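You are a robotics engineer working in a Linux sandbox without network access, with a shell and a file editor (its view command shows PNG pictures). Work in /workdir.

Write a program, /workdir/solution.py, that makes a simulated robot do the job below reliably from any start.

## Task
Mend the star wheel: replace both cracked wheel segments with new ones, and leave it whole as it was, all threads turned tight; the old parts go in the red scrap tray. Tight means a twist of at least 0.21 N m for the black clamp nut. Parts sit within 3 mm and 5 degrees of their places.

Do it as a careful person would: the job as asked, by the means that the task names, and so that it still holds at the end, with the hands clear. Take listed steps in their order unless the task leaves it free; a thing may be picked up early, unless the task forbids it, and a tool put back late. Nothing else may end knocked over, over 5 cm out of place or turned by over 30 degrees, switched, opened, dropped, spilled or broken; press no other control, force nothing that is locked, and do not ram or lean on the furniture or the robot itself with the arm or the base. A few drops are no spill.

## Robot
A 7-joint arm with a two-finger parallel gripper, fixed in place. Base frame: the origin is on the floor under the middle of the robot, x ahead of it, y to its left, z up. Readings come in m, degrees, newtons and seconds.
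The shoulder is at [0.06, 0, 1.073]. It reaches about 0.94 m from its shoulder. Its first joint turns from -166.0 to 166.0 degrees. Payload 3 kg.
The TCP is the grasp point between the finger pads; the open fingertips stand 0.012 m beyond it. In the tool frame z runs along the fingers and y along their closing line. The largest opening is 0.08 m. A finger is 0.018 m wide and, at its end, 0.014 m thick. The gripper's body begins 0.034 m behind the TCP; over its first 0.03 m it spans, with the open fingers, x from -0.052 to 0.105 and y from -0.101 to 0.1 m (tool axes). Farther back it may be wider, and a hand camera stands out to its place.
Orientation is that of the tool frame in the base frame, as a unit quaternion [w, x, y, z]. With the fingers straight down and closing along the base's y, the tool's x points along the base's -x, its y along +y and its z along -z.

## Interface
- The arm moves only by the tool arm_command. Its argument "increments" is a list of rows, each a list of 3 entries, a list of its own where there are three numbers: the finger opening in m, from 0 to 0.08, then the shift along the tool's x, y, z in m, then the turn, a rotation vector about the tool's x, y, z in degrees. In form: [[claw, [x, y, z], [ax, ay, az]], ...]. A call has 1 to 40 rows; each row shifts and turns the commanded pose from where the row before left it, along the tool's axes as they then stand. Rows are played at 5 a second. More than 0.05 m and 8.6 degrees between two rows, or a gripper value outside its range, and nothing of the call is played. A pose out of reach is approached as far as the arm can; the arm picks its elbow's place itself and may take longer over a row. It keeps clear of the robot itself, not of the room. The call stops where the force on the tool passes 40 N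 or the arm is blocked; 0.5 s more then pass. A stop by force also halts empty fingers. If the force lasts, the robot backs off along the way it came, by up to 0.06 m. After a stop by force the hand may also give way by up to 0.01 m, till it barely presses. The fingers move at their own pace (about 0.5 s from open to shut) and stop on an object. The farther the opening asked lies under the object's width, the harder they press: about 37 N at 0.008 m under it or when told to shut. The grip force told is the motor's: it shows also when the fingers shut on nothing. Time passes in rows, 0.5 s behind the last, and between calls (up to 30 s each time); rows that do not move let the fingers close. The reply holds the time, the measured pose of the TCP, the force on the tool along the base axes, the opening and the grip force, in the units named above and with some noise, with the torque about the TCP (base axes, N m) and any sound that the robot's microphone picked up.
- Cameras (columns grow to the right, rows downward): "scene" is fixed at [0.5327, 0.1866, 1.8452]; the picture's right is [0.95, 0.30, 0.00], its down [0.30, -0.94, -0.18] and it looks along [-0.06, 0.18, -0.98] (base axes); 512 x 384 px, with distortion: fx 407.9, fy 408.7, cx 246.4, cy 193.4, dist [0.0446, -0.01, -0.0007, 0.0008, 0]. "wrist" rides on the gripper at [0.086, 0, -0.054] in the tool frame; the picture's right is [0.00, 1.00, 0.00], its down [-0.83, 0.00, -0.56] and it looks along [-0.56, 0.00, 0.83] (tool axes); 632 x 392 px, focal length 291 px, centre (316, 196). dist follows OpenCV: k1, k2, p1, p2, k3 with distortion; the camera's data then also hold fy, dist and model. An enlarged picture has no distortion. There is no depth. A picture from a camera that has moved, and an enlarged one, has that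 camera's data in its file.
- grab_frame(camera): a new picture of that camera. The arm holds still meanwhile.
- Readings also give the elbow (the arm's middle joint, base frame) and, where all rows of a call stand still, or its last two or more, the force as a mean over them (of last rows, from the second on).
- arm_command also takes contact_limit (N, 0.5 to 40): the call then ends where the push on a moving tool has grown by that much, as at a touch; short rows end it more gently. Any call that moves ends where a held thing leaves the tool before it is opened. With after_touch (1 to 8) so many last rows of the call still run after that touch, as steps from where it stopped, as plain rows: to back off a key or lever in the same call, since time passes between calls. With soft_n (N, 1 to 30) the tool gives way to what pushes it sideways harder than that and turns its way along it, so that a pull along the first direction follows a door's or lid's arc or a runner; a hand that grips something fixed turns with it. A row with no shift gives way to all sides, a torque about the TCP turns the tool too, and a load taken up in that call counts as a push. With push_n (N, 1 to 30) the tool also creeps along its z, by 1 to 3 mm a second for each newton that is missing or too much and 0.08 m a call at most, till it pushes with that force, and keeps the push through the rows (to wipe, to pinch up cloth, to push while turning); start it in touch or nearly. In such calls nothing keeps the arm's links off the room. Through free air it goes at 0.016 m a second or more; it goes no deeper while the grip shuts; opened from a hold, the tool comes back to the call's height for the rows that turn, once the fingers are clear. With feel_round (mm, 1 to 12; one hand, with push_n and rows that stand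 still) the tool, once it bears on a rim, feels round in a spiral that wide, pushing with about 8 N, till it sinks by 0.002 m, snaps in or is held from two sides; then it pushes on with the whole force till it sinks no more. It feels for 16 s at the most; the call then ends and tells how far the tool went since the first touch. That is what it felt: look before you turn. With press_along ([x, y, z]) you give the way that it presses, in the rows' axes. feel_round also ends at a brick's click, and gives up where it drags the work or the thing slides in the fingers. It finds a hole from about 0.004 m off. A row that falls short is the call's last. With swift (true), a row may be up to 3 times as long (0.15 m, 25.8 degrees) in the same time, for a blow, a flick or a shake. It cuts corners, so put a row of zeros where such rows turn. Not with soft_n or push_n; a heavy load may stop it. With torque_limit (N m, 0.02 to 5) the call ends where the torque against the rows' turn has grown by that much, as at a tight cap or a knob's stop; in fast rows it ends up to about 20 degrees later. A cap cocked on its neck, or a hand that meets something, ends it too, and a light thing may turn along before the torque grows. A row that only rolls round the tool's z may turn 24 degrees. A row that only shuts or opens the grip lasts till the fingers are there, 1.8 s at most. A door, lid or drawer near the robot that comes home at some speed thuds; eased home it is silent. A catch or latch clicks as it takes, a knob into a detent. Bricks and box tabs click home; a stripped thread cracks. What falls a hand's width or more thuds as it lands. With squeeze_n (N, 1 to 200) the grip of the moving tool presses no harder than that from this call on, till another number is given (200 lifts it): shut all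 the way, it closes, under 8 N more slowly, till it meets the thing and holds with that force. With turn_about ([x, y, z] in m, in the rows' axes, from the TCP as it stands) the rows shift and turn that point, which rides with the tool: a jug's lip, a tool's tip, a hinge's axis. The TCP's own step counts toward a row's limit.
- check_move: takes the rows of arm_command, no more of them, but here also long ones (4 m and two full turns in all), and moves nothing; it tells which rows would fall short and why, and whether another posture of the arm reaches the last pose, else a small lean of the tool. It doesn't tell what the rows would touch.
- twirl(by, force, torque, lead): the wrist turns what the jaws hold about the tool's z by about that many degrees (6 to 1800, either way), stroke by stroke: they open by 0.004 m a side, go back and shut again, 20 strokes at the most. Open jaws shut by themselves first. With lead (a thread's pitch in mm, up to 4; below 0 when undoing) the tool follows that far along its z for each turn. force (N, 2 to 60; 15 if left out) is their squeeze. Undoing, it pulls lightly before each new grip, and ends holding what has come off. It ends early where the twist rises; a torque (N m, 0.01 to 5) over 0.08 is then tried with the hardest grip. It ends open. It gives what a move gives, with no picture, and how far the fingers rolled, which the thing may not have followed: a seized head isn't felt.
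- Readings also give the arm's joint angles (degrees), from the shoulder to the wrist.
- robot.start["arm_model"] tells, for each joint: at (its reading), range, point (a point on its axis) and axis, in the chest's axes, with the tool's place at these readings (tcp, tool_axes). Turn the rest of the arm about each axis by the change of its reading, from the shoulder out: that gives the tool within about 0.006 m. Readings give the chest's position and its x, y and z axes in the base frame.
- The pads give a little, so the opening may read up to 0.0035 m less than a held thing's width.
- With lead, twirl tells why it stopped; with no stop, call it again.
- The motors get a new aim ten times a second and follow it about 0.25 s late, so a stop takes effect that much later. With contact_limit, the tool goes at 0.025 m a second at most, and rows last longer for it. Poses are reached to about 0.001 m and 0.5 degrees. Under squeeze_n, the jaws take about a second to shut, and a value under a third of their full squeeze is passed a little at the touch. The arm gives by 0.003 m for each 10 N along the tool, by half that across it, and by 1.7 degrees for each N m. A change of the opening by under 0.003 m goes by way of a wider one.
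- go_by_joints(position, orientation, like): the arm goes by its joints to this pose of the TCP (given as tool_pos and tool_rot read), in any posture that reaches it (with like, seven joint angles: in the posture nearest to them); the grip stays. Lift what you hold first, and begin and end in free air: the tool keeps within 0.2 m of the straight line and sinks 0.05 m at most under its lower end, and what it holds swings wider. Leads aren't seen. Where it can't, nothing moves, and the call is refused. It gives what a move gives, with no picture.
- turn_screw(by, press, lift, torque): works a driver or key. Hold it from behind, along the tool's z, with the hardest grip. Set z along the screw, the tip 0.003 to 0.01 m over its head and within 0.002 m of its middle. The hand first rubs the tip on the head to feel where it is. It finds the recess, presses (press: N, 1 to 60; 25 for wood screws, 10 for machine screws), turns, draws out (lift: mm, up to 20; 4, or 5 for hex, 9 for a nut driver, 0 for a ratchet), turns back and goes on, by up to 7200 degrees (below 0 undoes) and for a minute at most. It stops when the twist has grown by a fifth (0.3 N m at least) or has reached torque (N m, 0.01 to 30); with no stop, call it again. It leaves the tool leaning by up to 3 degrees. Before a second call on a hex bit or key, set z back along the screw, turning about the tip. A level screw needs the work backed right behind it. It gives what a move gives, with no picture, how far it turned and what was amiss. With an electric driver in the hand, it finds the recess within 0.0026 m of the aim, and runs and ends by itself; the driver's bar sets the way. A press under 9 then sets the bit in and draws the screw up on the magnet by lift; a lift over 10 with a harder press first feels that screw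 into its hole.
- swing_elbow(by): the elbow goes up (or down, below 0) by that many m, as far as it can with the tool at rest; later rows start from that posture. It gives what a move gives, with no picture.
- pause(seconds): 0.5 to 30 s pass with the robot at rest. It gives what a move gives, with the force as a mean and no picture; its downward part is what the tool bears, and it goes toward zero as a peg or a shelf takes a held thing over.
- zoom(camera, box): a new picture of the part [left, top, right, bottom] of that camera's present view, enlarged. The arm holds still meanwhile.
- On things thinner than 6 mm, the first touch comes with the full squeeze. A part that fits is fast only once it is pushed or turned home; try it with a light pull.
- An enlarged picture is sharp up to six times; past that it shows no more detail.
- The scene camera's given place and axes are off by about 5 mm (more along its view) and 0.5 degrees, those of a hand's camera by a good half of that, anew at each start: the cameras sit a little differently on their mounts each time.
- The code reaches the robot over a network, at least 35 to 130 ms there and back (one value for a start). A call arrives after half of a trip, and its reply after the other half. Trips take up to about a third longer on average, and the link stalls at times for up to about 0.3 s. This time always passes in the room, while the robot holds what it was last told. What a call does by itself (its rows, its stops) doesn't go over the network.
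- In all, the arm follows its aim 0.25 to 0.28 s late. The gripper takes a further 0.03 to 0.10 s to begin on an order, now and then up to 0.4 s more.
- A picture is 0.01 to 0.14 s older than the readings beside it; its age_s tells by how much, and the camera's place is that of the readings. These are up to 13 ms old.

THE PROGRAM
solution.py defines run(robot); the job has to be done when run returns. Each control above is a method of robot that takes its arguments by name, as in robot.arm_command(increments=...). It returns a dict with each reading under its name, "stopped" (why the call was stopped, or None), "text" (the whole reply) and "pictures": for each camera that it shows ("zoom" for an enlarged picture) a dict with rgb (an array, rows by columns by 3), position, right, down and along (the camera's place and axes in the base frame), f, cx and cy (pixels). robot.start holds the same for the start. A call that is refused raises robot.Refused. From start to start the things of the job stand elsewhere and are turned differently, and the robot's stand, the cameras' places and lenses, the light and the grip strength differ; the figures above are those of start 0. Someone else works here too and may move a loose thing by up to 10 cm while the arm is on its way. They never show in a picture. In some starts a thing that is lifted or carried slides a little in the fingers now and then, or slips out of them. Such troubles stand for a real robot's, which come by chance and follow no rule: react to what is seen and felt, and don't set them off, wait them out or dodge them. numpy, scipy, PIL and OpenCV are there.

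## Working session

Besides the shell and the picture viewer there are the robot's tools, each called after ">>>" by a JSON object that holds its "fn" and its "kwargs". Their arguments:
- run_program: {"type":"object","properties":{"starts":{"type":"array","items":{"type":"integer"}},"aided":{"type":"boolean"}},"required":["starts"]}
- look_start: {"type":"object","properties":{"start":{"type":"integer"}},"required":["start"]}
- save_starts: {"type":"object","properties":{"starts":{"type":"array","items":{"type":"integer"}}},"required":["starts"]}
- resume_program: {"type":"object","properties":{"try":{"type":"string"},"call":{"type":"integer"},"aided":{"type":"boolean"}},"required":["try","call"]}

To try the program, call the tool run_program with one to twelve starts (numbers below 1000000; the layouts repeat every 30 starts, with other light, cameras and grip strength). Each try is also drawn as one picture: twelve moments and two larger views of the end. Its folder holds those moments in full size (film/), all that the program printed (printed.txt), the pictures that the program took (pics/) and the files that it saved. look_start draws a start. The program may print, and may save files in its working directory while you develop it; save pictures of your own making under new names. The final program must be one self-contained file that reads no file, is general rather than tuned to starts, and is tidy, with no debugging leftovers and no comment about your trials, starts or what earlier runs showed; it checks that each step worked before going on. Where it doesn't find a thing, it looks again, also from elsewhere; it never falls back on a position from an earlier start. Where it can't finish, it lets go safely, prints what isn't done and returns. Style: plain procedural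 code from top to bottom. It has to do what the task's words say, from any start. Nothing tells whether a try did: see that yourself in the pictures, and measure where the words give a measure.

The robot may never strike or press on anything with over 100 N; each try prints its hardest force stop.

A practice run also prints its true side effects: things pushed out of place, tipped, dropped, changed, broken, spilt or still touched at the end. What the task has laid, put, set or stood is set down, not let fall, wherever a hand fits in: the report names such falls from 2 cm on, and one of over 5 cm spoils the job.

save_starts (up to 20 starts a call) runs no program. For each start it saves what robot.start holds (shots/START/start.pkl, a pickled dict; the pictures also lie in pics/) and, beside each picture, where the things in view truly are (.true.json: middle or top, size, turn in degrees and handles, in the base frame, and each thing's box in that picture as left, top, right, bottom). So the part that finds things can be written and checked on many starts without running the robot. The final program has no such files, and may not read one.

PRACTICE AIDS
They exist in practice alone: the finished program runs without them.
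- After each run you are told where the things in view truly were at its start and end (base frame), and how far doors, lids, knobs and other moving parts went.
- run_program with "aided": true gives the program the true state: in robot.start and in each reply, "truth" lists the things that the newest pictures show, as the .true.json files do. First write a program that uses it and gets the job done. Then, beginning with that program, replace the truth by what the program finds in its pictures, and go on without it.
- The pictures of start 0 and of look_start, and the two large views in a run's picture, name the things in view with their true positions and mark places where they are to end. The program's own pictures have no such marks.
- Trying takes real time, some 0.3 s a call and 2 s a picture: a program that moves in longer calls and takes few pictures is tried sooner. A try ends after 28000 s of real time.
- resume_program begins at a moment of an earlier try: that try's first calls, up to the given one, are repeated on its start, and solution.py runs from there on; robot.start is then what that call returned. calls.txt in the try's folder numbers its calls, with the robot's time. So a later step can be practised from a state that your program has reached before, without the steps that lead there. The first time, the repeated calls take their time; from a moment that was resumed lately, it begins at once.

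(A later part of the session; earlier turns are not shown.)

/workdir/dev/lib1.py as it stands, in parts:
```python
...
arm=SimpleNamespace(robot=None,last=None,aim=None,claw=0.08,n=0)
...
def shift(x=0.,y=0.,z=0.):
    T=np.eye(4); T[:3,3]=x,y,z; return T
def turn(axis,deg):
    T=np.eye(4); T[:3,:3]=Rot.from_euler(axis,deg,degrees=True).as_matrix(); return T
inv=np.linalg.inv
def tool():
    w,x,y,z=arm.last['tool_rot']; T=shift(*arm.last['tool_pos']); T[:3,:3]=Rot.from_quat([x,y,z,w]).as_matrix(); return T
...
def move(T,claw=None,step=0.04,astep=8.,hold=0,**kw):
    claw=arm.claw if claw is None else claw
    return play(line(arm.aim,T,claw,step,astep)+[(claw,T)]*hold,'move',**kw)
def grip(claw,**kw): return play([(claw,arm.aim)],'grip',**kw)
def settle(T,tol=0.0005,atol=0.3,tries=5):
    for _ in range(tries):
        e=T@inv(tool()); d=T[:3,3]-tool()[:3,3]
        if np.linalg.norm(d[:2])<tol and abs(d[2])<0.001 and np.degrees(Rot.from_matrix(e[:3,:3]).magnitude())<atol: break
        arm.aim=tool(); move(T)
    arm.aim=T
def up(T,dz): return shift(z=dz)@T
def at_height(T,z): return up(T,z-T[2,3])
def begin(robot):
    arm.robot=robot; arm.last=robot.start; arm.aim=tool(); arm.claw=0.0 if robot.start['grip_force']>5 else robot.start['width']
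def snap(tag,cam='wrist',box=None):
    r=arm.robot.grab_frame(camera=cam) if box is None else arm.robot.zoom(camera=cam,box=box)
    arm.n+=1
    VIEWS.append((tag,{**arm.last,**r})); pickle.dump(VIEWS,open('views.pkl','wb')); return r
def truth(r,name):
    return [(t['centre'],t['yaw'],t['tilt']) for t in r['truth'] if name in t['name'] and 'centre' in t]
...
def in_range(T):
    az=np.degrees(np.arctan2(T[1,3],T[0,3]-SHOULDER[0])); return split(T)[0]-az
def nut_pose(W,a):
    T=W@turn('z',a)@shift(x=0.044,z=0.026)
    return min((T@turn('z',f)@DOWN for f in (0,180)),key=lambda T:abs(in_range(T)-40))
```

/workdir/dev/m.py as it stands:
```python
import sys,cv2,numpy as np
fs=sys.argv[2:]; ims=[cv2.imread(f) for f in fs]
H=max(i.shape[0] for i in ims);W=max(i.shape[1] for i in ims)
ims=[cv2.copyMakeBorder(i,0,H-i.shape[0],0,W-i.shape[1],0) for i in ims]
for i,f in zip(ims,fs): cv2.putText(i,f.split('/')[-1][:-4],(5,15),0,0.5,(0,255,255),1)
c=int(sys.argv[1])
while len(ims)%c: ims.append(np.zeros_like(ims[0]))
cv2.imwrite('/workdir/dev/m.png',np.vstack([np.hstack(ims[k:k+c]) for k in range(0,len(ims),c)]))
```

```bash
cd /workdir; R=runs/012_start9; ls $R/pics/*.png | xargs -n1 basename | tr '\n' ' '; python3 dev/m.py 3 $(ls $R/pics/*.png | tail -13 | head -12); head -c 400 $R/printed.txt
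```

```text
000_scene.png 000_wrist.png 005_wrist.png 008_wrist.png 010_wrist.png 057_wrist.png 059_wrist.png 065_wrist.png 067_wrist.png 110_wrist.png 112_wrist.png 118_wrist.png 120_wrist.png 159_wrist.png 161_wrist.png 166_wrist.png 168_wrist.png 170_wrist.png 179_wrist.png 181_wrist.png 183_wrist.png 189_wrist.png 191_wrist.png 193_wrist.png 195_wrist.png 202_wrist.png 205_wrist.png 209_wrist.png 214_wrist.png 216_wrist.png 220_wrist.png 223_wrist.png 227_wrist.png 232_wrist.png 234_wrist.png 236_wrist.png 239_wrist.png 240_scene.png [0.499  0.3572 0.818 ]
{'stopped': None, 'text': 'would fall short: row 2 (row 2: the arm is stretched; short by 0.211 m and 0.0 degrees; no clear posture reaches the last pose from here)', 'would fall short': 'row 2 (row 2: the arm is stretched; short by 0.211 m and 0.0 degrees; no clear posture reaches the last pose from here)', 'truth': [{'name': 'blue wheel segment', 'centre': [0.558, 0.417, 0
```

View /workdir/dev/m.png

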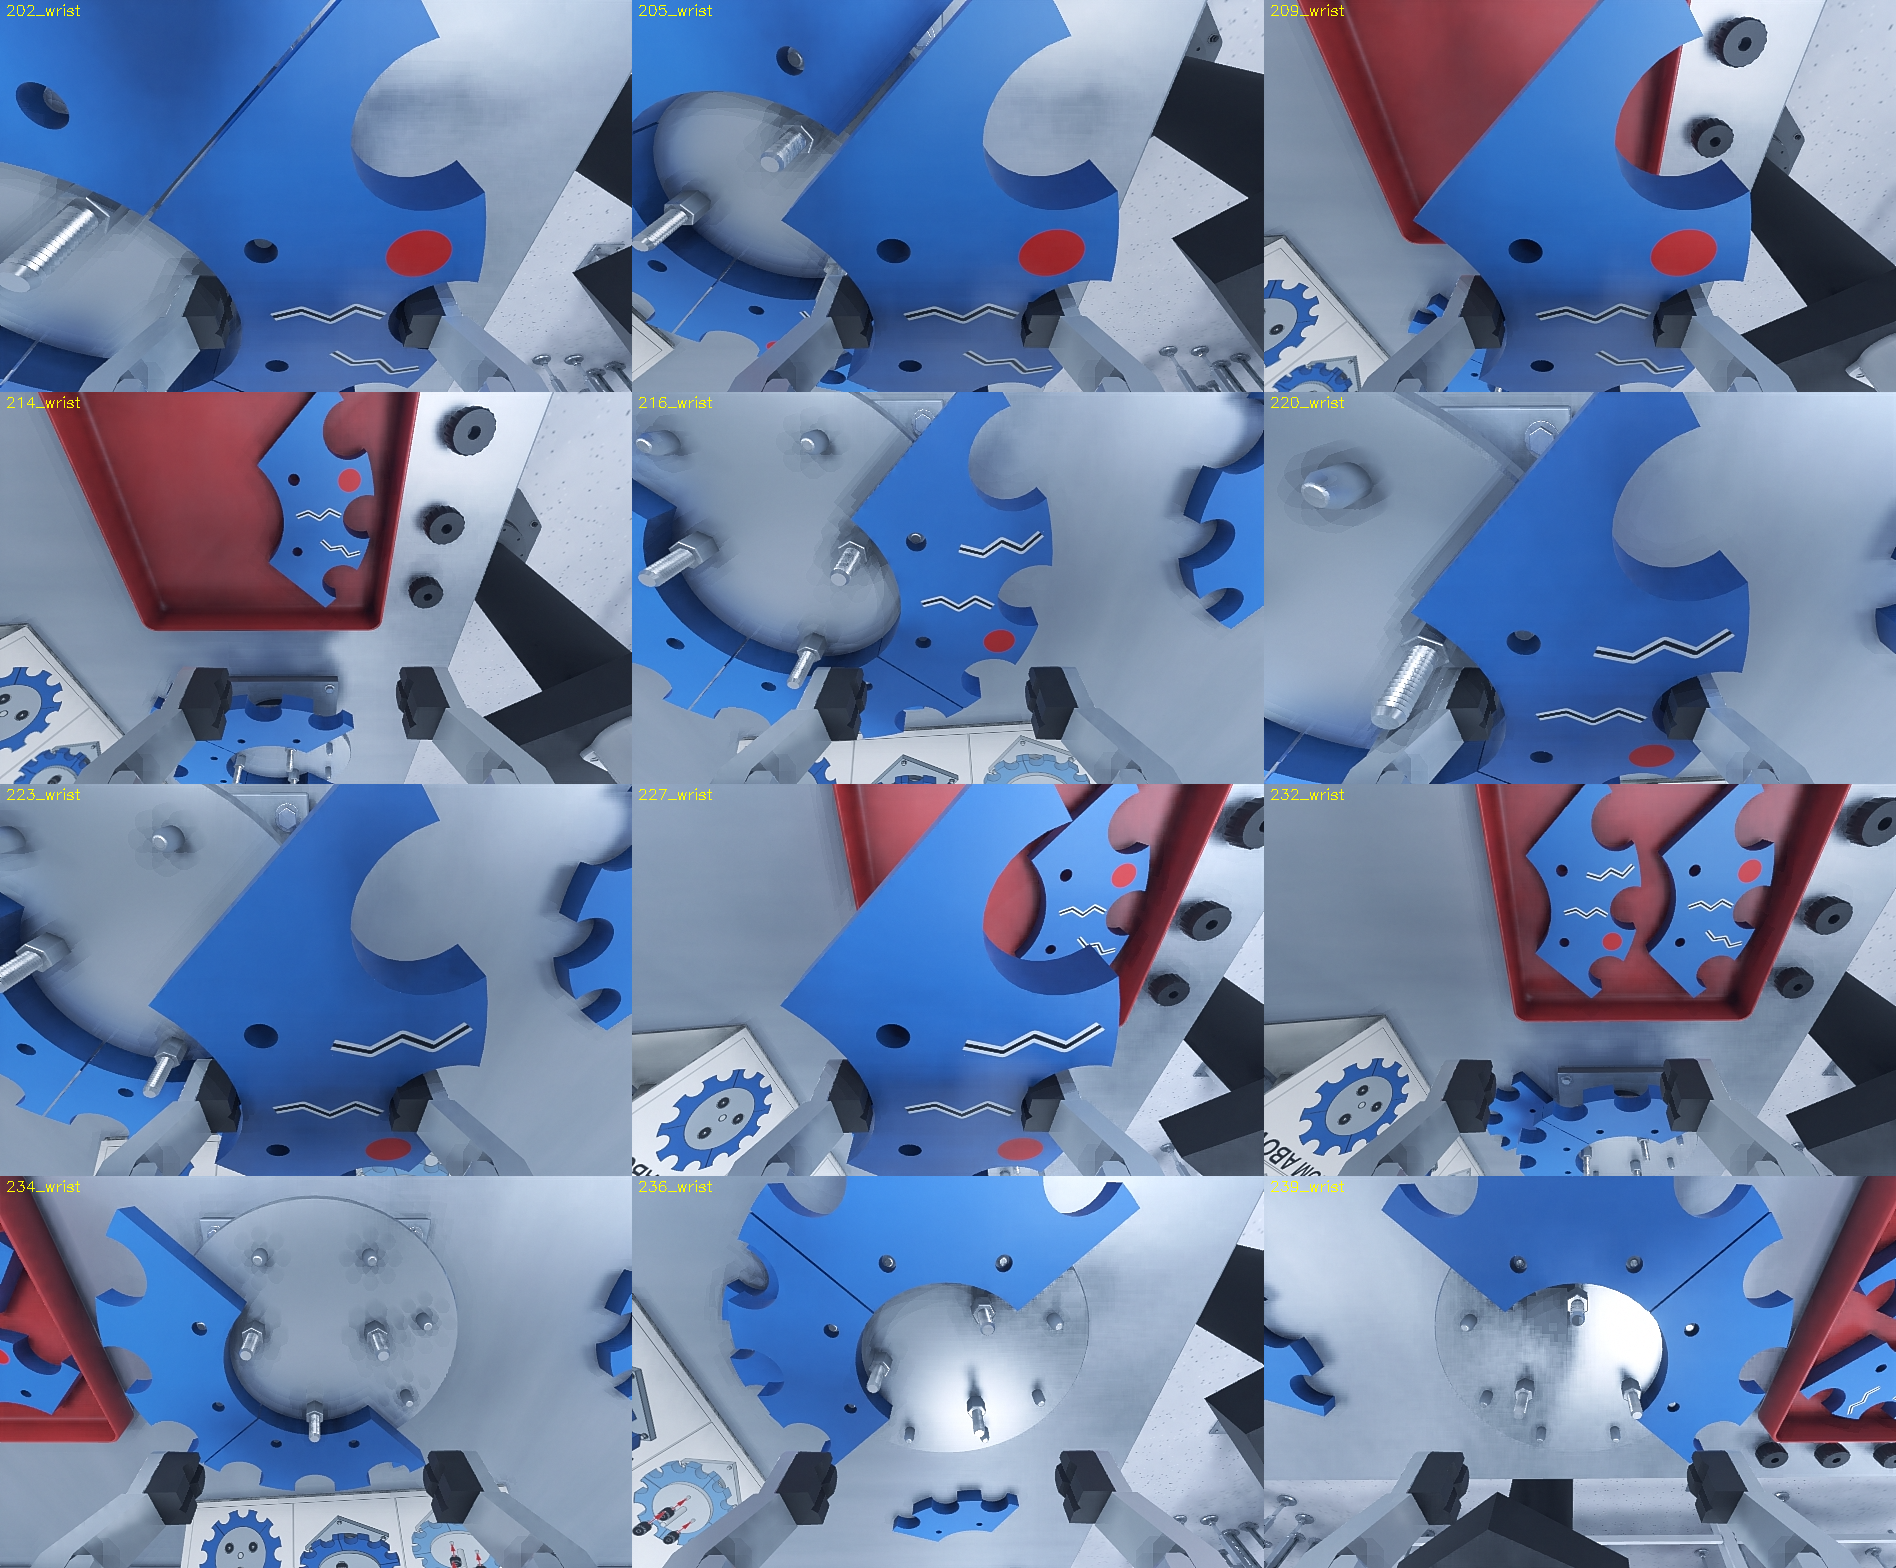

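```bash
cd /workdir; R=runs/012_start9; sed -n '8,14p;28,34p' $R/log.txt | cut -c1-230; tail -42 $R/log.txt | cut -c1-200 | grep -A1 -B1 -E "grip|stopped"; tail -3 $R/calls.txt; python3 dev/m.py 3 $R/pics/{057,065,067,170,181,183,189,191,193}_wrist.png
```

```text
11 move [0.4565 0.3685 0.856 ] t 15.9 [0.4571, 0.3688, 0.8555] yaw 117.23 [-0.008  0.002] F [-0.2, 0.2, -0.4] T [0.02, 0.02, 0.02] w 0.0403 g 0.1 []
12 move [0.4565 0.3685 0.856 ] t 16.7 [0.4561, 0.3687, 0.8564] yaw 116.66 [ 0.002 -0.004] F [-0.5, 0.3, 0.0] T [-0.03, 0.02, 0.02] w 0.0403 g 0.0 []
13 move [0.4565 0.3685 0.856 ] t 17.5 [0.456, 0.3686, 0.8555] yaw 117.07 [0.002 0.003] F [0.6, 1.2, -0.9] T [-0.04, -0.01, 0.01] w 0.0403 g 0.2 []
14 move [0.4565 0.3685 0.856 ] t 18.3 [0.457, 0.3688, 0.8567] yaw 117.23 [0.002 0.003] F [-0.2, 0.3, 0.2] T [0.02, -0.01, 0.01] w 0.0403 g 0.2 []
15 move [0.4565 0.3685 0.844 ] t 19.3 [0.4572, 0.3686, 0.8442] yaw 117.23 [0.002 0.003] F [-0.8, 1.3, 0.7] T [-0.01, -0.02, -0.01] w 0.0403 g 0.0 []
16 undo [0.4565 0.3685 0.8483] t 21.1 [0.4563, 0.3687, 0.8443] yaw 213.35 [ 0.001 -0.002] F [1.2, 1.7, -10.0] T [0.02, -0.04, 0.04] w 0.0285 g 43.3 []
17 undo [0.4565 0.3685 0.8487] t 24.9 [0.4564, 0.3688, 0.8447] yaw 213.24 [-0.001 -0.004] F [3.0, 5.5, -13.9] T [0.0, -0.06, 0.06] w 0.0289 g 43.2 []
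31 undo [0.4565 0.3685 0.8533] t 77.7 [0.4566, 0.3688, 0.8511] yaw 213.35 [-0.001 -0.004] F [2.3, 2.4, -9.9] T [0.03, -0.03, 0.02] w 0.0288 g 43.2 []
32 undo [0.4565 0.3685 0.8537] t 81.6 [0.4567, 0.3689, 0.8511] yaw 213.24 [-0.001 -0.002] F [2.3, 6.1, -11.6] T [-0.04, -0.04, 0.0] w 0.0289 g 43.5 []
33 undo [0.4565 0.3685 0.854 ] t 85.4 [0.4566, 0.3689, 0.852] yaw 213.24 [ 0.001 -0.002] F [2.1, 4.8, -9.6] T [0.06, -0.06, -0.01] w 0.0289 g 43.3 []
34 undo [0.4565 0.3685 0.8543] t 89.2 [0.4567, 0.369, 0.852] yaw 213.35 [ 0.003 -0.003] F [5.7, 4.8, -12.1] T [0.07, -0.06, 0.01] w 0.0289 g 43.1 []
35 undo [0.4565 0.3685 0.8547] t 93.0 [0.4569, 0.369, 0.8527] yaw 213.24 [ 0.001 -0.002] F [2.4, 4.4, -9.0] T [0.01, -0.04, -0.01] w 0.0286 g 42.8 []
36 undo [0.4565 0.3685 0.855 ] t 96.8 [0.4566, 0.3688, 0.8527] yaw 213.46 [-0.002 -0.001] F [3.8, 5.6, -8.4] T [0.01, 0.06, 0.02] w 0.029 g 43.1 []
37 undo [0.4565 0.3685 0.8553] t 100.6 [0.4569, 0.369, 0.853] yaw 213.24 [ 0.001 -0.002] F [2.0, 5.3, -10.5] T [0.0, -0.03, -0.01] w 0.0291 g 43.1 []
141 move [0.499  0.3572 0.863 ] t 341.4 [0.4983, 0.3577, 0.8631] yaw 45.03 [-0.004 -0.002] F [0.5, 0.0, -0.9] T [-0.01, -0.02, -0.02] w 0.0399 g 0.0 []
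142 grip [0.499  0.3572 0.863 ] t 342.4 [0.4983, 0.3576, 0.863] yaw 45.03 [-0.003 -0.003] F [-0.3, -0.2, 0.0] T [-0.04, -0.02, 0.0] w 0.0179 g 43.0 ['mean force: [0.12, -0.48, 0.22]']
144 move [0.499  0.3572 0.923 ] t 345.4 [0.4989, 0.357, 0.9225] yaw 45.03 [-0.004 -0.002] F [-0.2, -0.3, -4.4] T [0.02, -0.01, -0.01] w 0.0179 g 42.9 []
--
148 move [0.0252 0.6612 0.795 ] t 350.7 [0.0253, 0.6629, 0.7961] yaw 44.92 [-0.004  0.005] F [-0.5, -0.5, -5.4] T [-0.02, 0.01, 0.0] w 0.0179 g 42.5 []
149 move [0.0252 0.6612 0.775 ] t 352.9 [0.0256, 0.6629, 0.7847] yaw 44.92 [-0.002 -0.001] F [-0.3, 0.9, -3.1] T [-0.1, -0.01, -0.02] w 0.0179 g 43.2 ["stopped in row 8: the force on the tool changed 
150 grip [0.0256 0.6629 0.7847] t 353.8 [0.0248, 0.6631, 0.785] yaw 44.77 [-0.003  0.001] F [1.0, 0.0, -0.2] T [-0.04, 0.04, 0.03] w 0.05 g 0.0 ['mean force: [-0.01, -0.04, -0.85]']
151 move [0.0252 0.6612 0.83  ] t 354.8 [0.0254, 0.6599, 0.8299] yaw 44.77 [-0.001  0.002] F [0.7, 0.8, 0.5] T [0.02, 0.04, -0.04] w 0.05 g 0.1 []
--
164 move [0.441  0.2992 0.817 ] t 368.1 [0.4406, 0.2993, 0.8172] yaw 135.33 [ 0.004 -0.002] F [-0.1, -0.4, 0.0] T [0.02, 0.0, -0.01] w 0.0579 g 0.0 []
166 grip [0.441  0.2992 0.817 ] t 369.7 [0.4406, 0.2993, 0.8172] yaw 135.33 [ 0.004 -0.002] F [0.0, 1.0, -0.5] T [-0.04, -0.02, -0.03] w 0.0502 g 43.3 ['mean force: [0.19, -0.14, 0.06]']
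167 move [0.441  0.2992 0.867 ] t 372.3 [0.4404, 0.2991, 0.8671] yaw 135.33 [ 0.004 -0.002] F [-0.2, 0.8, -1.1] T [0.01, 0.02, 0.05] w 0.0502 g 42.4 []
--
172 move [0.6744 0.1083 0.804 ] t 376.9 [0.6751, 0.111, 0.8057] yaw 135.33 [ 0.004 -0.002] F [0.5, -0.1, -1.0] T [-0.04, 0.01, -0.03] w 0.0502 g 43.4 []
173 move [0.6744 0.1083 0.749 ] t 381.1 [0.6752, 0.1104, 0.7591] yaw 135.33 [ 0.004 -0.002] F [-0.6, -0.3, 0.6] T [-0.03, 0.03, -0.02] w 0.0502 g 43.2 ["stopped in row 18: the force on the tool change
174 grip [0.6752 0.1104 0.7591] t 382.1 [0.6752, 0.1104, 0.7592] yaw 135.33 [ 0.004 -0.002] F [-0.1, -0.2, 0.2] T [-0.01, -0.01, 0.03] w 0.0601 g 0.1 ['mean force: [0.23, 0.17, -0.18]']
175 move [0.6744 0.1083 0.93  ] t 383.6 [0.6749, 0.1084, 0.9296] yaw 134.87 [-0.001  0.007] F [-1.3, -0.1, -1.6] T [0.02, -0.03, -0.02] w 0.0601 g 0.1 []
--
181 move [0.441  0.4151 0.817 ] t 390.2 [0.4405, 0.4154, 0.8174] yaw 44.77 [ 0.003 -0.001] F [0.6, 0.5, -0.8] T [0.01, 0.01, 0.02] w 0.0581 g 0.1 []
183 grip [0.441  0.4151 0.817 ] t 391.7 [0.4407, 0.415, 0.817] yaw 44.77 [ 0.003 -0.001] F [0.9, 1.4, 0.8] T [0.0, 0.0, 0.04] w 0.0502 g 43.7 ['mean force: [0.32, -0.47, 0.21]']
184 move [0.441  0.4151 0.867 ] t 394.3 [0.4403, 0.4158, 0.8673] yaw 44.77 [ 0.003 -0.001] F [0.1, 0.8, -1.2] T [0.02, 0.0, 0.0] w 0.0502 g 43.0 []
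--
189 move [0.7479 0.1818 0.804 ] t 400.4 [0.7468, 0.1813, 0.802] yaw 134.82 [ 0. -0.] F [-0.3, -1.2, -1.4] T [0.0, 0.0, -0.04] w 0.0502 g 43.4 []
190 move [0.7479 0.1818 0.749 ] t 404.4 [0.7463, 0.1813, 0.7591] yaw 134.82 [ 0. -0.] F [-0.6, 0.1, 0.7] T [0.09, -0.03, 0.04] w 0.0502 g 42.3 ["stopped in row 17: the force on the tool changed by as 
191 grip [0.7463 0.1813 0.7591] t 405.4 [0.7463, 0.1813, 0.7591] yaw 134.82 [ 0. -0.] F [0.8, -0.9, -0.1] T [0.01, -0.01, 0.01] w 0.0601 g 0.0 ['mean force: [-0.12, -0.08, -0.06]']
192 move [0.7479 0.1818 0.93  ] t 407.1 [0.7474, 0.1823, 0.9318] yaw 134.82 [ 0. -0.] F [0.2, 0.6, 0.4] T [-0.02, -0.02, 0.01] w 0.0601 g 0.0 []
200 417.0 s arm_command
201 417.1 s grab_frame
202 417.2 s grab_frame
```

View /workdir/dev/m.png

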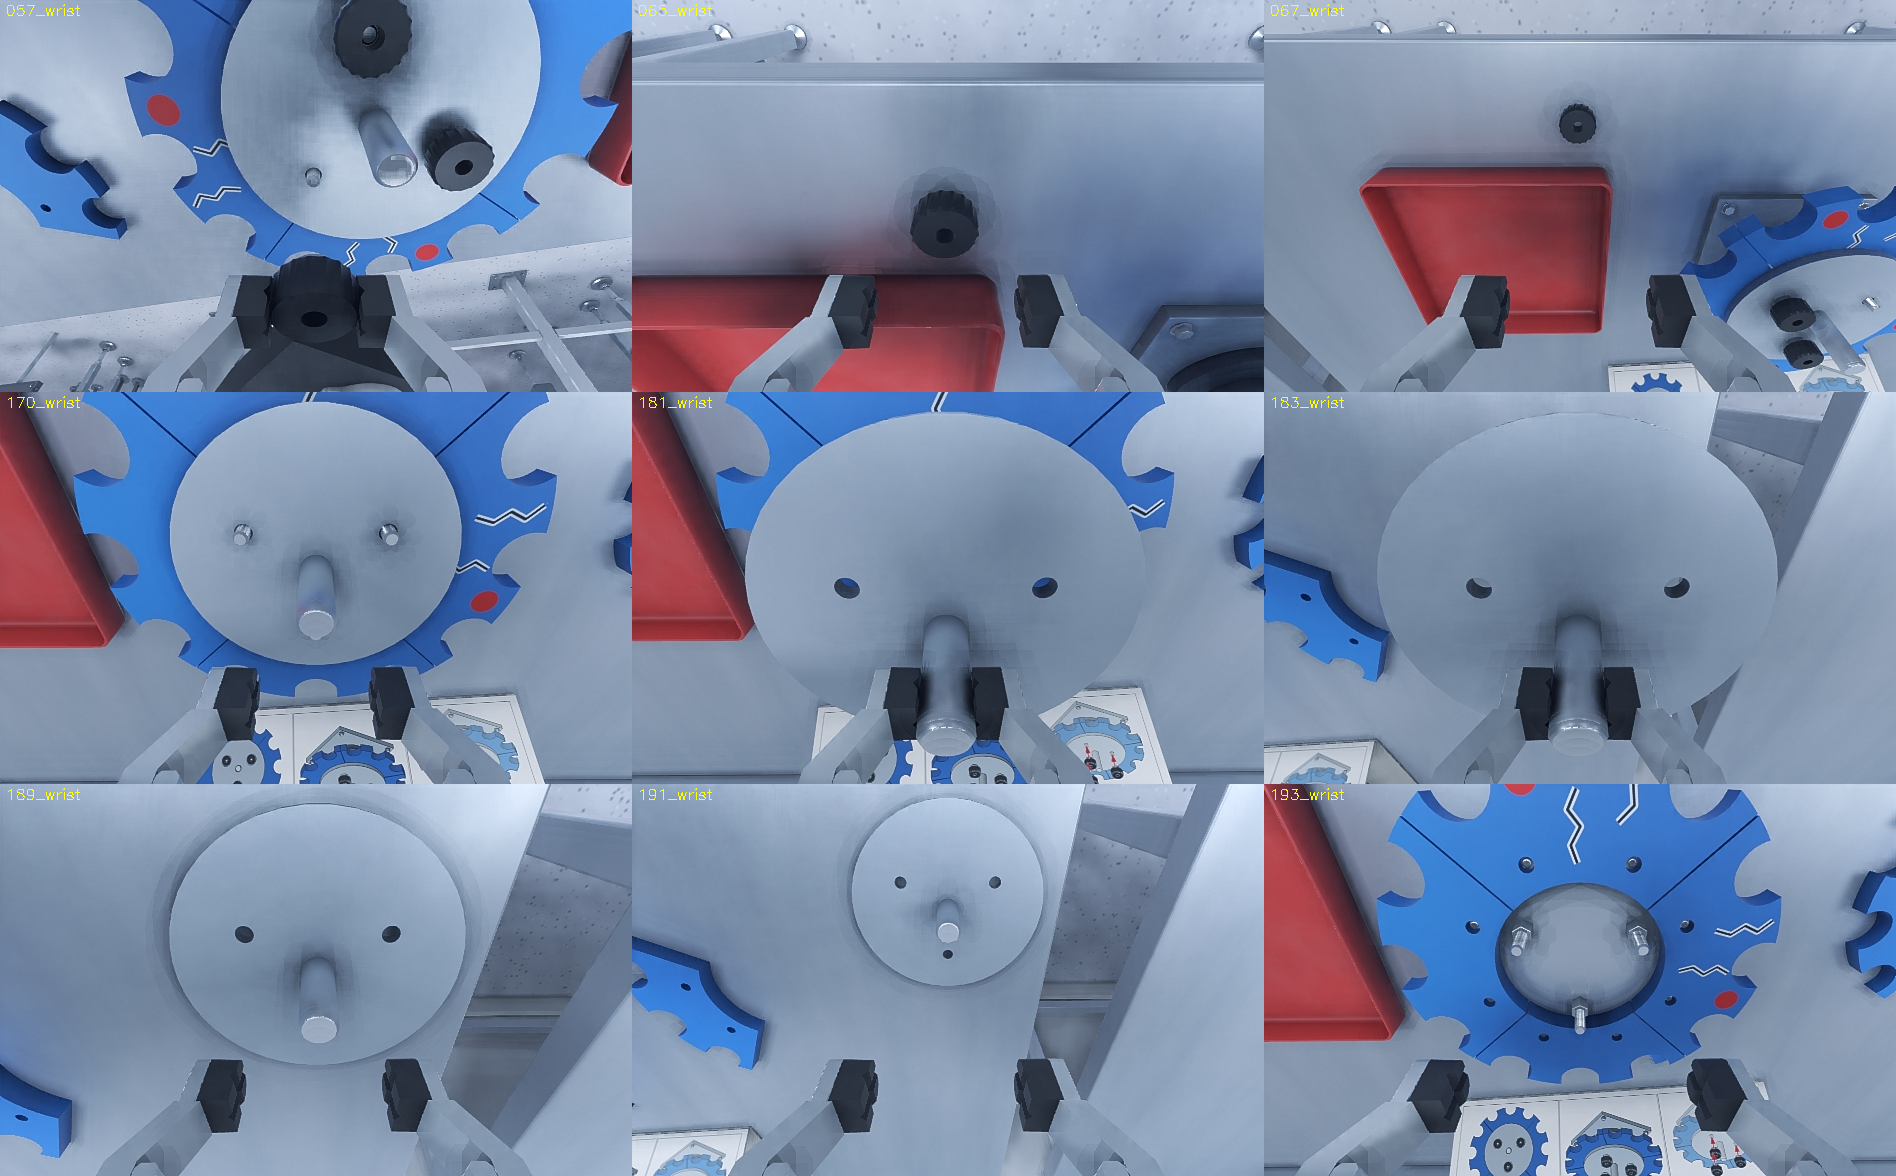

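```bash
cd /workdir; sed -i "s/else robot.start\['width'\]/else min(0.08,robot.start['width'])/" dev/lib1.py; cat dev/lib1.py > solution.py; cat >> solution.py <<'E'
def F(): return np.round(arm.last.get('mean force',arm.last['contact_force']),1)
def run(robot):
    begin(robot)
    W=shift(0.499,0.3572,0.818)@turn('z',45)
    best=lambda T: min((T,T@turn('z',180)),key=lambda T:abs(in_range(T)-40))
    # spare
    Sg=shift(0.285,0.556,0.756)@turn('z',-116+90)@shift(x=-0.085)
    G=best(Sg@shift(x=0.082,z=-0.001)@turn('z',90)@DOWN)
    move(at_height(G,0.93),claw=0.062); snap('spare')
    move(up(G,0.06)); snap('spare')
    move(up(G,0.025)); settle(up(G,0.025)); move(G,step=0.005,contact_limit=5); grip(0)
    move(at_height(G,0.86)); snap('new_held')
    rel=inv(Sg)@G
    T=W@turn('z',180)@rel
    move(at_height(T,0.86))
    for off in ((0,0),(1.5,0),(0,1.5),(-2.5,0),(0,-2.5),(0,0)):
        A=T@shift(off[0]/1000,off[1]/1000)
        move(up(A,0.024)); settle(up(A,0.024)); e=(inv(T)@tool())[:2,3]*1000
        if off==(0,0): snap('over_slot')
        ok=move(up(A,-0.002),step=0.002,contact_limit=8)
        print('seg',off,e.round(1),ok,'dz %.1f'%((tool()[2,3]-T[2,3])*1000),(inv(T)@tool())[:2,3].round(4),F())
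    grip(0.058); move(up(T,0.11)); r=snap('placed'); print(truth(r,'blue'))
    P=shift(0.0256,0.663,0.785)@turn('z',45)@DOWN
    move(at_height(P,0.93),claw=0.04); move(up(P,0.03)); settle(up(P,0.03)); move(P,step=0.006,contact_limit=5); grip(0)
    move(at_height(P,0.90)); T=W@shift(z=0.045)@DOWN
    move(at_height(T,0.90))
    for off in ((0,0),(1,0),(0,1),(-2,0),(0,-2),(0,0)):
        A=T@shift(off[0]/1000,off[1]/1000)
        move(up(A,0.024)); settle(up(A,0.024)); e=(inv(T)@tool())[:2,3]*1000
        if off==(0,0): r=snap('plate_over'); print(truth(r,'plate'))
        ok=move(up(A,-0.003),step=0.002,contact_limit=8)
        print('plate',off,e.round(1),ok,'dz %.1f'%((tool()[2,3]-T[2,3])*1000),(inv(T)@tool())[:2,3].round(4),F())
    grip(0.05); move(up(T,0.07)); r=snap('plate_placed'); print(truth(r,'plate'))
    N=shift(0.542,0.089,0.758)@turn('z',45)@DOWN
    move(at_height(N,0.93)); move(up(N,0.03)); settle(up(N,0.03)); move(N,step=0.006,contact_limit=5); grip(0)
    move(at_height(N,0.90)); snap('nut_held'); snap('nut_held','wrist',[216,230,416,354])
    T=nut_pose(W,0)@turn('z',-48)
    move(at_height(T,0.90))
    for off in ((0,0),(1,0),(0,1),(-2,0),(0,-2),(3,0),(0,0)):
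        A=T@shift(off[0]/1000,off[1]/1000)
        move(up(A,0.018)); settle(up(A,0.018)); e=(inv(T)@tool())[:2,3]*1000
        if off==(0,0): r=snap('nut_over'); print(truth(r,'nut'))
        ok=move(up(A,0.002),step=0.002,contact_limit=5)
        print('nut',off,e.round(1),ok,'dz %.1f'%((tool()[2,3]-T[2,3])*1000),(inv(T)@tool())[:2,3].round(4),F())
    print(arm.n)
E
```

```text
(no output)
```

>>> {"fn": "resume_program", "kwargs": {"try": "012_start9", "call": 200, "aided": true}}

```text
start 9: the program ran to its end; ended at 591 s after 150 calls; force stops 0; side effects: sw nut1 is still touched; picture: runs/013_start9/film.png
truly, at the start (base frame, m): blue wheel segment middle [0.558, 0.417, 0.81], turned -45.0 degrees; blue wheel segment middle [0.285, 0.556, 0.748], turned -116.0 degrees; blue wheel segment middle [0.586, 0.469, 0.748], turned -59.0 degrees; blue wheel segment middle [0.558, 0.297, 0.81], turned -135.0 degrees; round clamp plate middle [0.499, 0.357, 0.846], turned -45.0 degrees; black clamp nut middle [0.53, 0.388, 0.836], turned -45.0 degrees; black clamp nut middle [0.456, 0.368, 0.836], turned -45.0 degrees; black clamp nut middle [0.51, 0.315, 0.836], turned -45.0 degrees; cracked wheel segment middle [0.439, 0.417, 0.81], turned 45.0 degrees; cracked wheel segment middle [0.439, 0.297, 0.81], turned 135.0 degrees; red scrap tray top [0.711, 0.145, 0.744], turned -45.0 degrees
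truly, at the end (base frame, m): blue wheel segment middle [0.558, 0.417, 0.81], turned -45.0 degrees; blue wheel segment middle [0.439, 0.297, 0.81], turned 135.0 degrees; blue wheel segment middle [0.586, 0.469, 0.748], turned -59.0 degrees; blue wheel segment middle [0.559, 0.297, 0.81], turned -135.0 degrees; round clamp plate middle [0.058, 0.588, 0.768], turned -44.0 degrees; black clamp nut middle [0.64, -0.011, 0.75], turned -38.0 degrees; black clamp nut middle [0.53, 0.388, 0.844], turned -105.0 degrees; black clamp nut middle [0.591, 0.039, 0.75], turned -105.0 degrees; cracked wheel segment middle [0.744, 0.179, 0.752], turned 135.0 degrees; cracked wheel segment middle [0.673, 0.108, 0.752], turned 135.0 degrees; red scrap tray top [0.711, 0.145, 0.744], turned -45.0 degrees; leaflet middle [0.708, 0.632, 0.873], turned -40.0 degrees; red scrap tray middle [0.711, 0.145, 0.757], turned -45.0 degrees
seg (0, 0) [-0.1 -0.2] False dz 1.0 [-0.0002  0.    ] [-0.2  0.3  1.3]
seg (1.5, 0) [1.7 0.3] False dz 1.2 [0.0004 0.0006] [-1.2 -0.1  0.5]
seg (0, 1.5) [-0.1  1.7] False dz 17.0 [-0.0001  0.002 ] [ 0.   0.6 -0.9]
seg (-2.5, 0) [-2.2  0. ] False dz 15.5 [-0.0015  0.0009] [ 0.   0.2 -0.8]
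seg (0, -2.5) [ 0.9 -2.5] False dz 1.5 [-0.0002 -0.0001] [ 3.4  3.8 -2.2]
seg (0, 0) [-0.4 -0. ] False dz 1.1 [0.0003 0.0001] [0.1 0.8 0.7]
[([0.558, 0.417, 0.81], -45.0, 0), ([0.439, 0.297, 0.81], 135.0, 0), ([0.586, 0.469, 0.748], -59.0, 0), ([0.559, 0.297, 0.81], -135.0, 0)]
[([0.058, 0.588, 0.768], -44.0, 0)]
plate (0, 0) [-0.1 -0.4] True dz -3.3 [-0.0004 -0.0008] [-1.  -0.5  0.9]
plate (1, 0) [0.9 0.1] True dz -2.1 [0.001  0.0001] [0.3 0.2 0. ]
plate (0, 1) [0.  1.1] True dz -1.7 [-0.0003  0.0014] [-0.3  0.5  0.4]
plate (-2, 0) [-2.6  0.4] True dz -1.9 [-0.0018  0.0007] [0.6 0.2 0. ]
plate (0, -2) [-0.1 -2.2] True dz -2.1 [-0.0004 -0.002 ] [0.4 0.5 0.3]
[([0.058, 0.588, 0.768], -44.0, 0)]
plate (0, 0) [-0.2  0.8] True dz -2.7 [0.0004 0.0006] [ 0.9 -0.3 -0.2]
[([0.058, 0.588, 0.768], -44.0, 0)]
[([0.64, -0.011, 0.75], -38.0, 0), ([0.53, 0.388, 0.855], -110.0, 0), ([0.591, 0.039, 0.75], -105.0, 0)]
nut (0, 0) [-0.4 -0.2] False dz 6.8 [0.0003 0.0006] [-0.5 -0.3  0. ]
nut (1, 0) [1.1 0.5] False dz 7.2 [0.0007 0.0005] [ 0.6  0.  -0.7]
nut (0, 1) [-0.4  0.8] False dz 7.7 [0.0005 0.0006] [-0.2  0.4  1.1]
nut (-2, 0) [-2.1 -0.6] False dz 8.9 [-0.0023 -0.0004] [ 0.1  0.4 -0.4]
nut (0, -2) [ 0.2 -2. ] False dz 8.9 [ 0.0001 -0.0015] [-0.5 -0.1  0. ]
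nut (3, 0) [2.9 0.2] False dz 9.9 [0.0029 0.0006] [-0.8 -0.2  0.2]
[([0.64, -0.011, 0.75], -38.0, 0), ([0.531, 0.389, 0.853], -105.0, 0), ([0.591, 0.039, 0.75], -105.0, 0)]
nut (0, 0) [-0.3 -0.4] False dz 8.6 [0.0003 0.0004] [-1.2 -0.5  0. ]
150
```

```bash
ls /workdir/runs | tail -2
```

```text
012_start9
013_start9
```

```bash
cd /workdir; R=runs/013_start9; python3 - <<'E'
import pickle
for r in ('012_start9','013_start9'):
  for t,v in pickle.load(open(f'/workdir/runs/{r}/views.pkl','rb'))[-12:]:
    print(t,v['clock'],[x['centre'] for x in v['truth'] if 'plate' in x['name']])
E
grep -n -E "grip" $R/log.txt | cut -c1-150; tail -8 $R/log.txt | cut -c1-250; ls $R/pics/*.png | xargs -n1 basename | tr '\n' ' '; python3 dev/m.py 3 $(ls $R/pics/*.png | tail -14 | head -15 | sed -n '2,6p;9,12p')
```

```text
seg_held 372.3 [[0.026, 0.663, 0.768]]
seg_held 375.5 [[0.026, 0.663, 0.768]]
tray 383.6 [[0.026, 0.663, 0.768]]
over_cracked 386.7 [[0.026, 0.663, 0.768]]
at_cracked 390.2 [[0.026, 0.663, 0.768]]
seg_held 394.3 [[0.026, 0.663, 0.768]]
seg_held 398.4 [[0.026, 0.663, 0.768]]
tray 407.1 [[0.026, 0.663, 0.768]]
carrier 410.5 [[0.026, 0.663, 0.768]]
carrier 413.8 [[0.026, 0.663, 0.768]]
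carrier 417.0 [[0.026, 0.663, 0.768]]
scene 417.0 [[0.026, 0.663, 0.768]]
spare 423.2 [[0.026, 0.663, 0.768]]
new_held 430.2 [[0.026, 0.663, 0.768]]
over_slot 438.8 [[0.026, 0.663, 0.768]]
over_slot 474.7 [[0.026, 0.663, 0.768]]
placed 480.3 [[0.026, 0.663, 0.768]]
plate_over 495.9 [[0.058, 0.588, 0.768]]
plate_over 532.7 [[0.058, 0.588, 0.768]]
plate_placed 538.1 [[0.058, 0.588, 0.768]]
nut_held 551.1 [[0.058, 0.588, 0.768]]
nut_held 551.1 [[0.058, 0.588, 0.768]]
nut_over 556.5 [[0.058, 0.588, 0.768]]
nut_over 588.7 [[0.058, 0.588, 0.768]]
7:9 grip [0.2823 0.5573 0.755 ] t 428.8 [0.2826, 0.5567, 0.756] yaw 64.11 [0.003 0.002] F [-0.1, -0.9, 0.3] T [-0.13, 0.03, 0.03] w 0.0498 g 43.1 ['me
48:53 grip [0.4409 0.2995 0.8181] t 479.1 [0.4408, 0.2995, 0.8181] yaw -45.18 [ 0.001 -0.007] F [0.0, 0.3, -0.3] T [0.04, 0.0, 0.03] w 0.0582 g 0.1 ['
54:60 grip [0.0256 0.663  0.785 ] t 488.8 [0.0259, 0.6628, 0.7852] yaw 45.03 [0.001 0.003] F [0.2, 0.0, -0.2] T [-0.02, 0.0, 0.01] w 0.0 g 33.5 ['mean
90:98 grip [0.499  0.3572 0.86  ] t 537.1 [0.4983, 0.3573, 0.8602] yaw 44.56 [0.001 0.003] F [-0.4, 0.3, -0.8] T [-0.02, 0.01, -0.02] w 0.0501 g 0.0 [
100:109 grip [0.542 0.089 0.758] t 549.5 [0.5414, 0.0887, 0.7574] yaw 45.03 [-0.002  0.004] F [-0.6, -0.6, -0.2] T [-0.02, 0.0, -0.03] w 0.0287 g 43.1
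142 move [0.5303 0.3853 0.862 ] t 583.0 [0.5303, 0.3845, 0.8625] yaw 93.00 [ 0.    -0.003] F [-0.4, 0.5, 0.0] T [-0.01, 0.0, -0.05] w 0.0284 g 41.4 []
143 move [0.5303 0.3853 0.862 ] t 583.8 [0.5301, 0.3854, 0.8628] yaw 93.00 [ 0.    -0.003] F [-0.2, 0.6, -0.4] T [0.03, -0.02, -0.02] w 0.0284 g 40.8 []
144 move [0.5303 0.3853 0.846 ] t 585.6 [0.5297, 0.3854, 0.8539] yaw 93.00 [ 0.    -0.003] F [-0.8, -0.2, 0.2] T [0.02, -0.02, -0.02] w 0.0284 g 40.8 ["stopped in row 6: the force on the tool changed by as much as was asked; the commanded pose now li
145 move [0.5301 0.3883 0.862 ] t 586.4 [0.531, 0.3894, 0.862] yaw 93.00 [ 0.    -0.003] F [0.1, 0.2, -0.5] T [0.01, -0.01, 0.0] w 0.0284 g 41.7 []
146 move [0.5301 0.3883 0.862 ] t 587.1 [0.5293, 0.3869, 0.8622] yaw 93.00 [-0.002  0.007] F [0.0, 0.0, -0.3] T [-0.04, 0.04, 0.03] w 0.0284 g 41.6 []
147 move [0.5301 0.3883 0.862 ] t 587.9 [0.5305, 0.3888, 0.8621] yaw 93.00 [ 0.    -0.003] F [-1.0, -0.5, -1.0] T [-0.02, -0.04, -0.02] w 0.0284 g 40.7 []
148 move [0.5301 0.3883 0.862 ] t 588.7 [0.5305, 0.3886, 0.8621] yaw 93.00 [ 0.    -0.003] F [0.1, -0.6, -0.9] T [-0.01, -0.01, -0.01] w 0.0284 g 41.1 []
150 move [0.5301 0.3883 0.846 ] t 590.5 [0.5297, 0.388, 0.8526] yaw 92.92 [ 0.001 -0.001] F [-1.2, -0.5, 0.0] T [0.04, 0.0, -0.08] w 0.0284 g 41.1 ["stopped in row 6: the force on the tool changed by as much as was asked; the commanded pose now lies 
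241_wrist.png 243_wrist.png 250_wrist.png 258_wrist.png 292_wrist.png 296_wrist.png 307_wrist.png 339_wrist.png 343_wrist.png 355_wrist.png 356_zoom.png 362_wrist.png 394_wrist.png 
```

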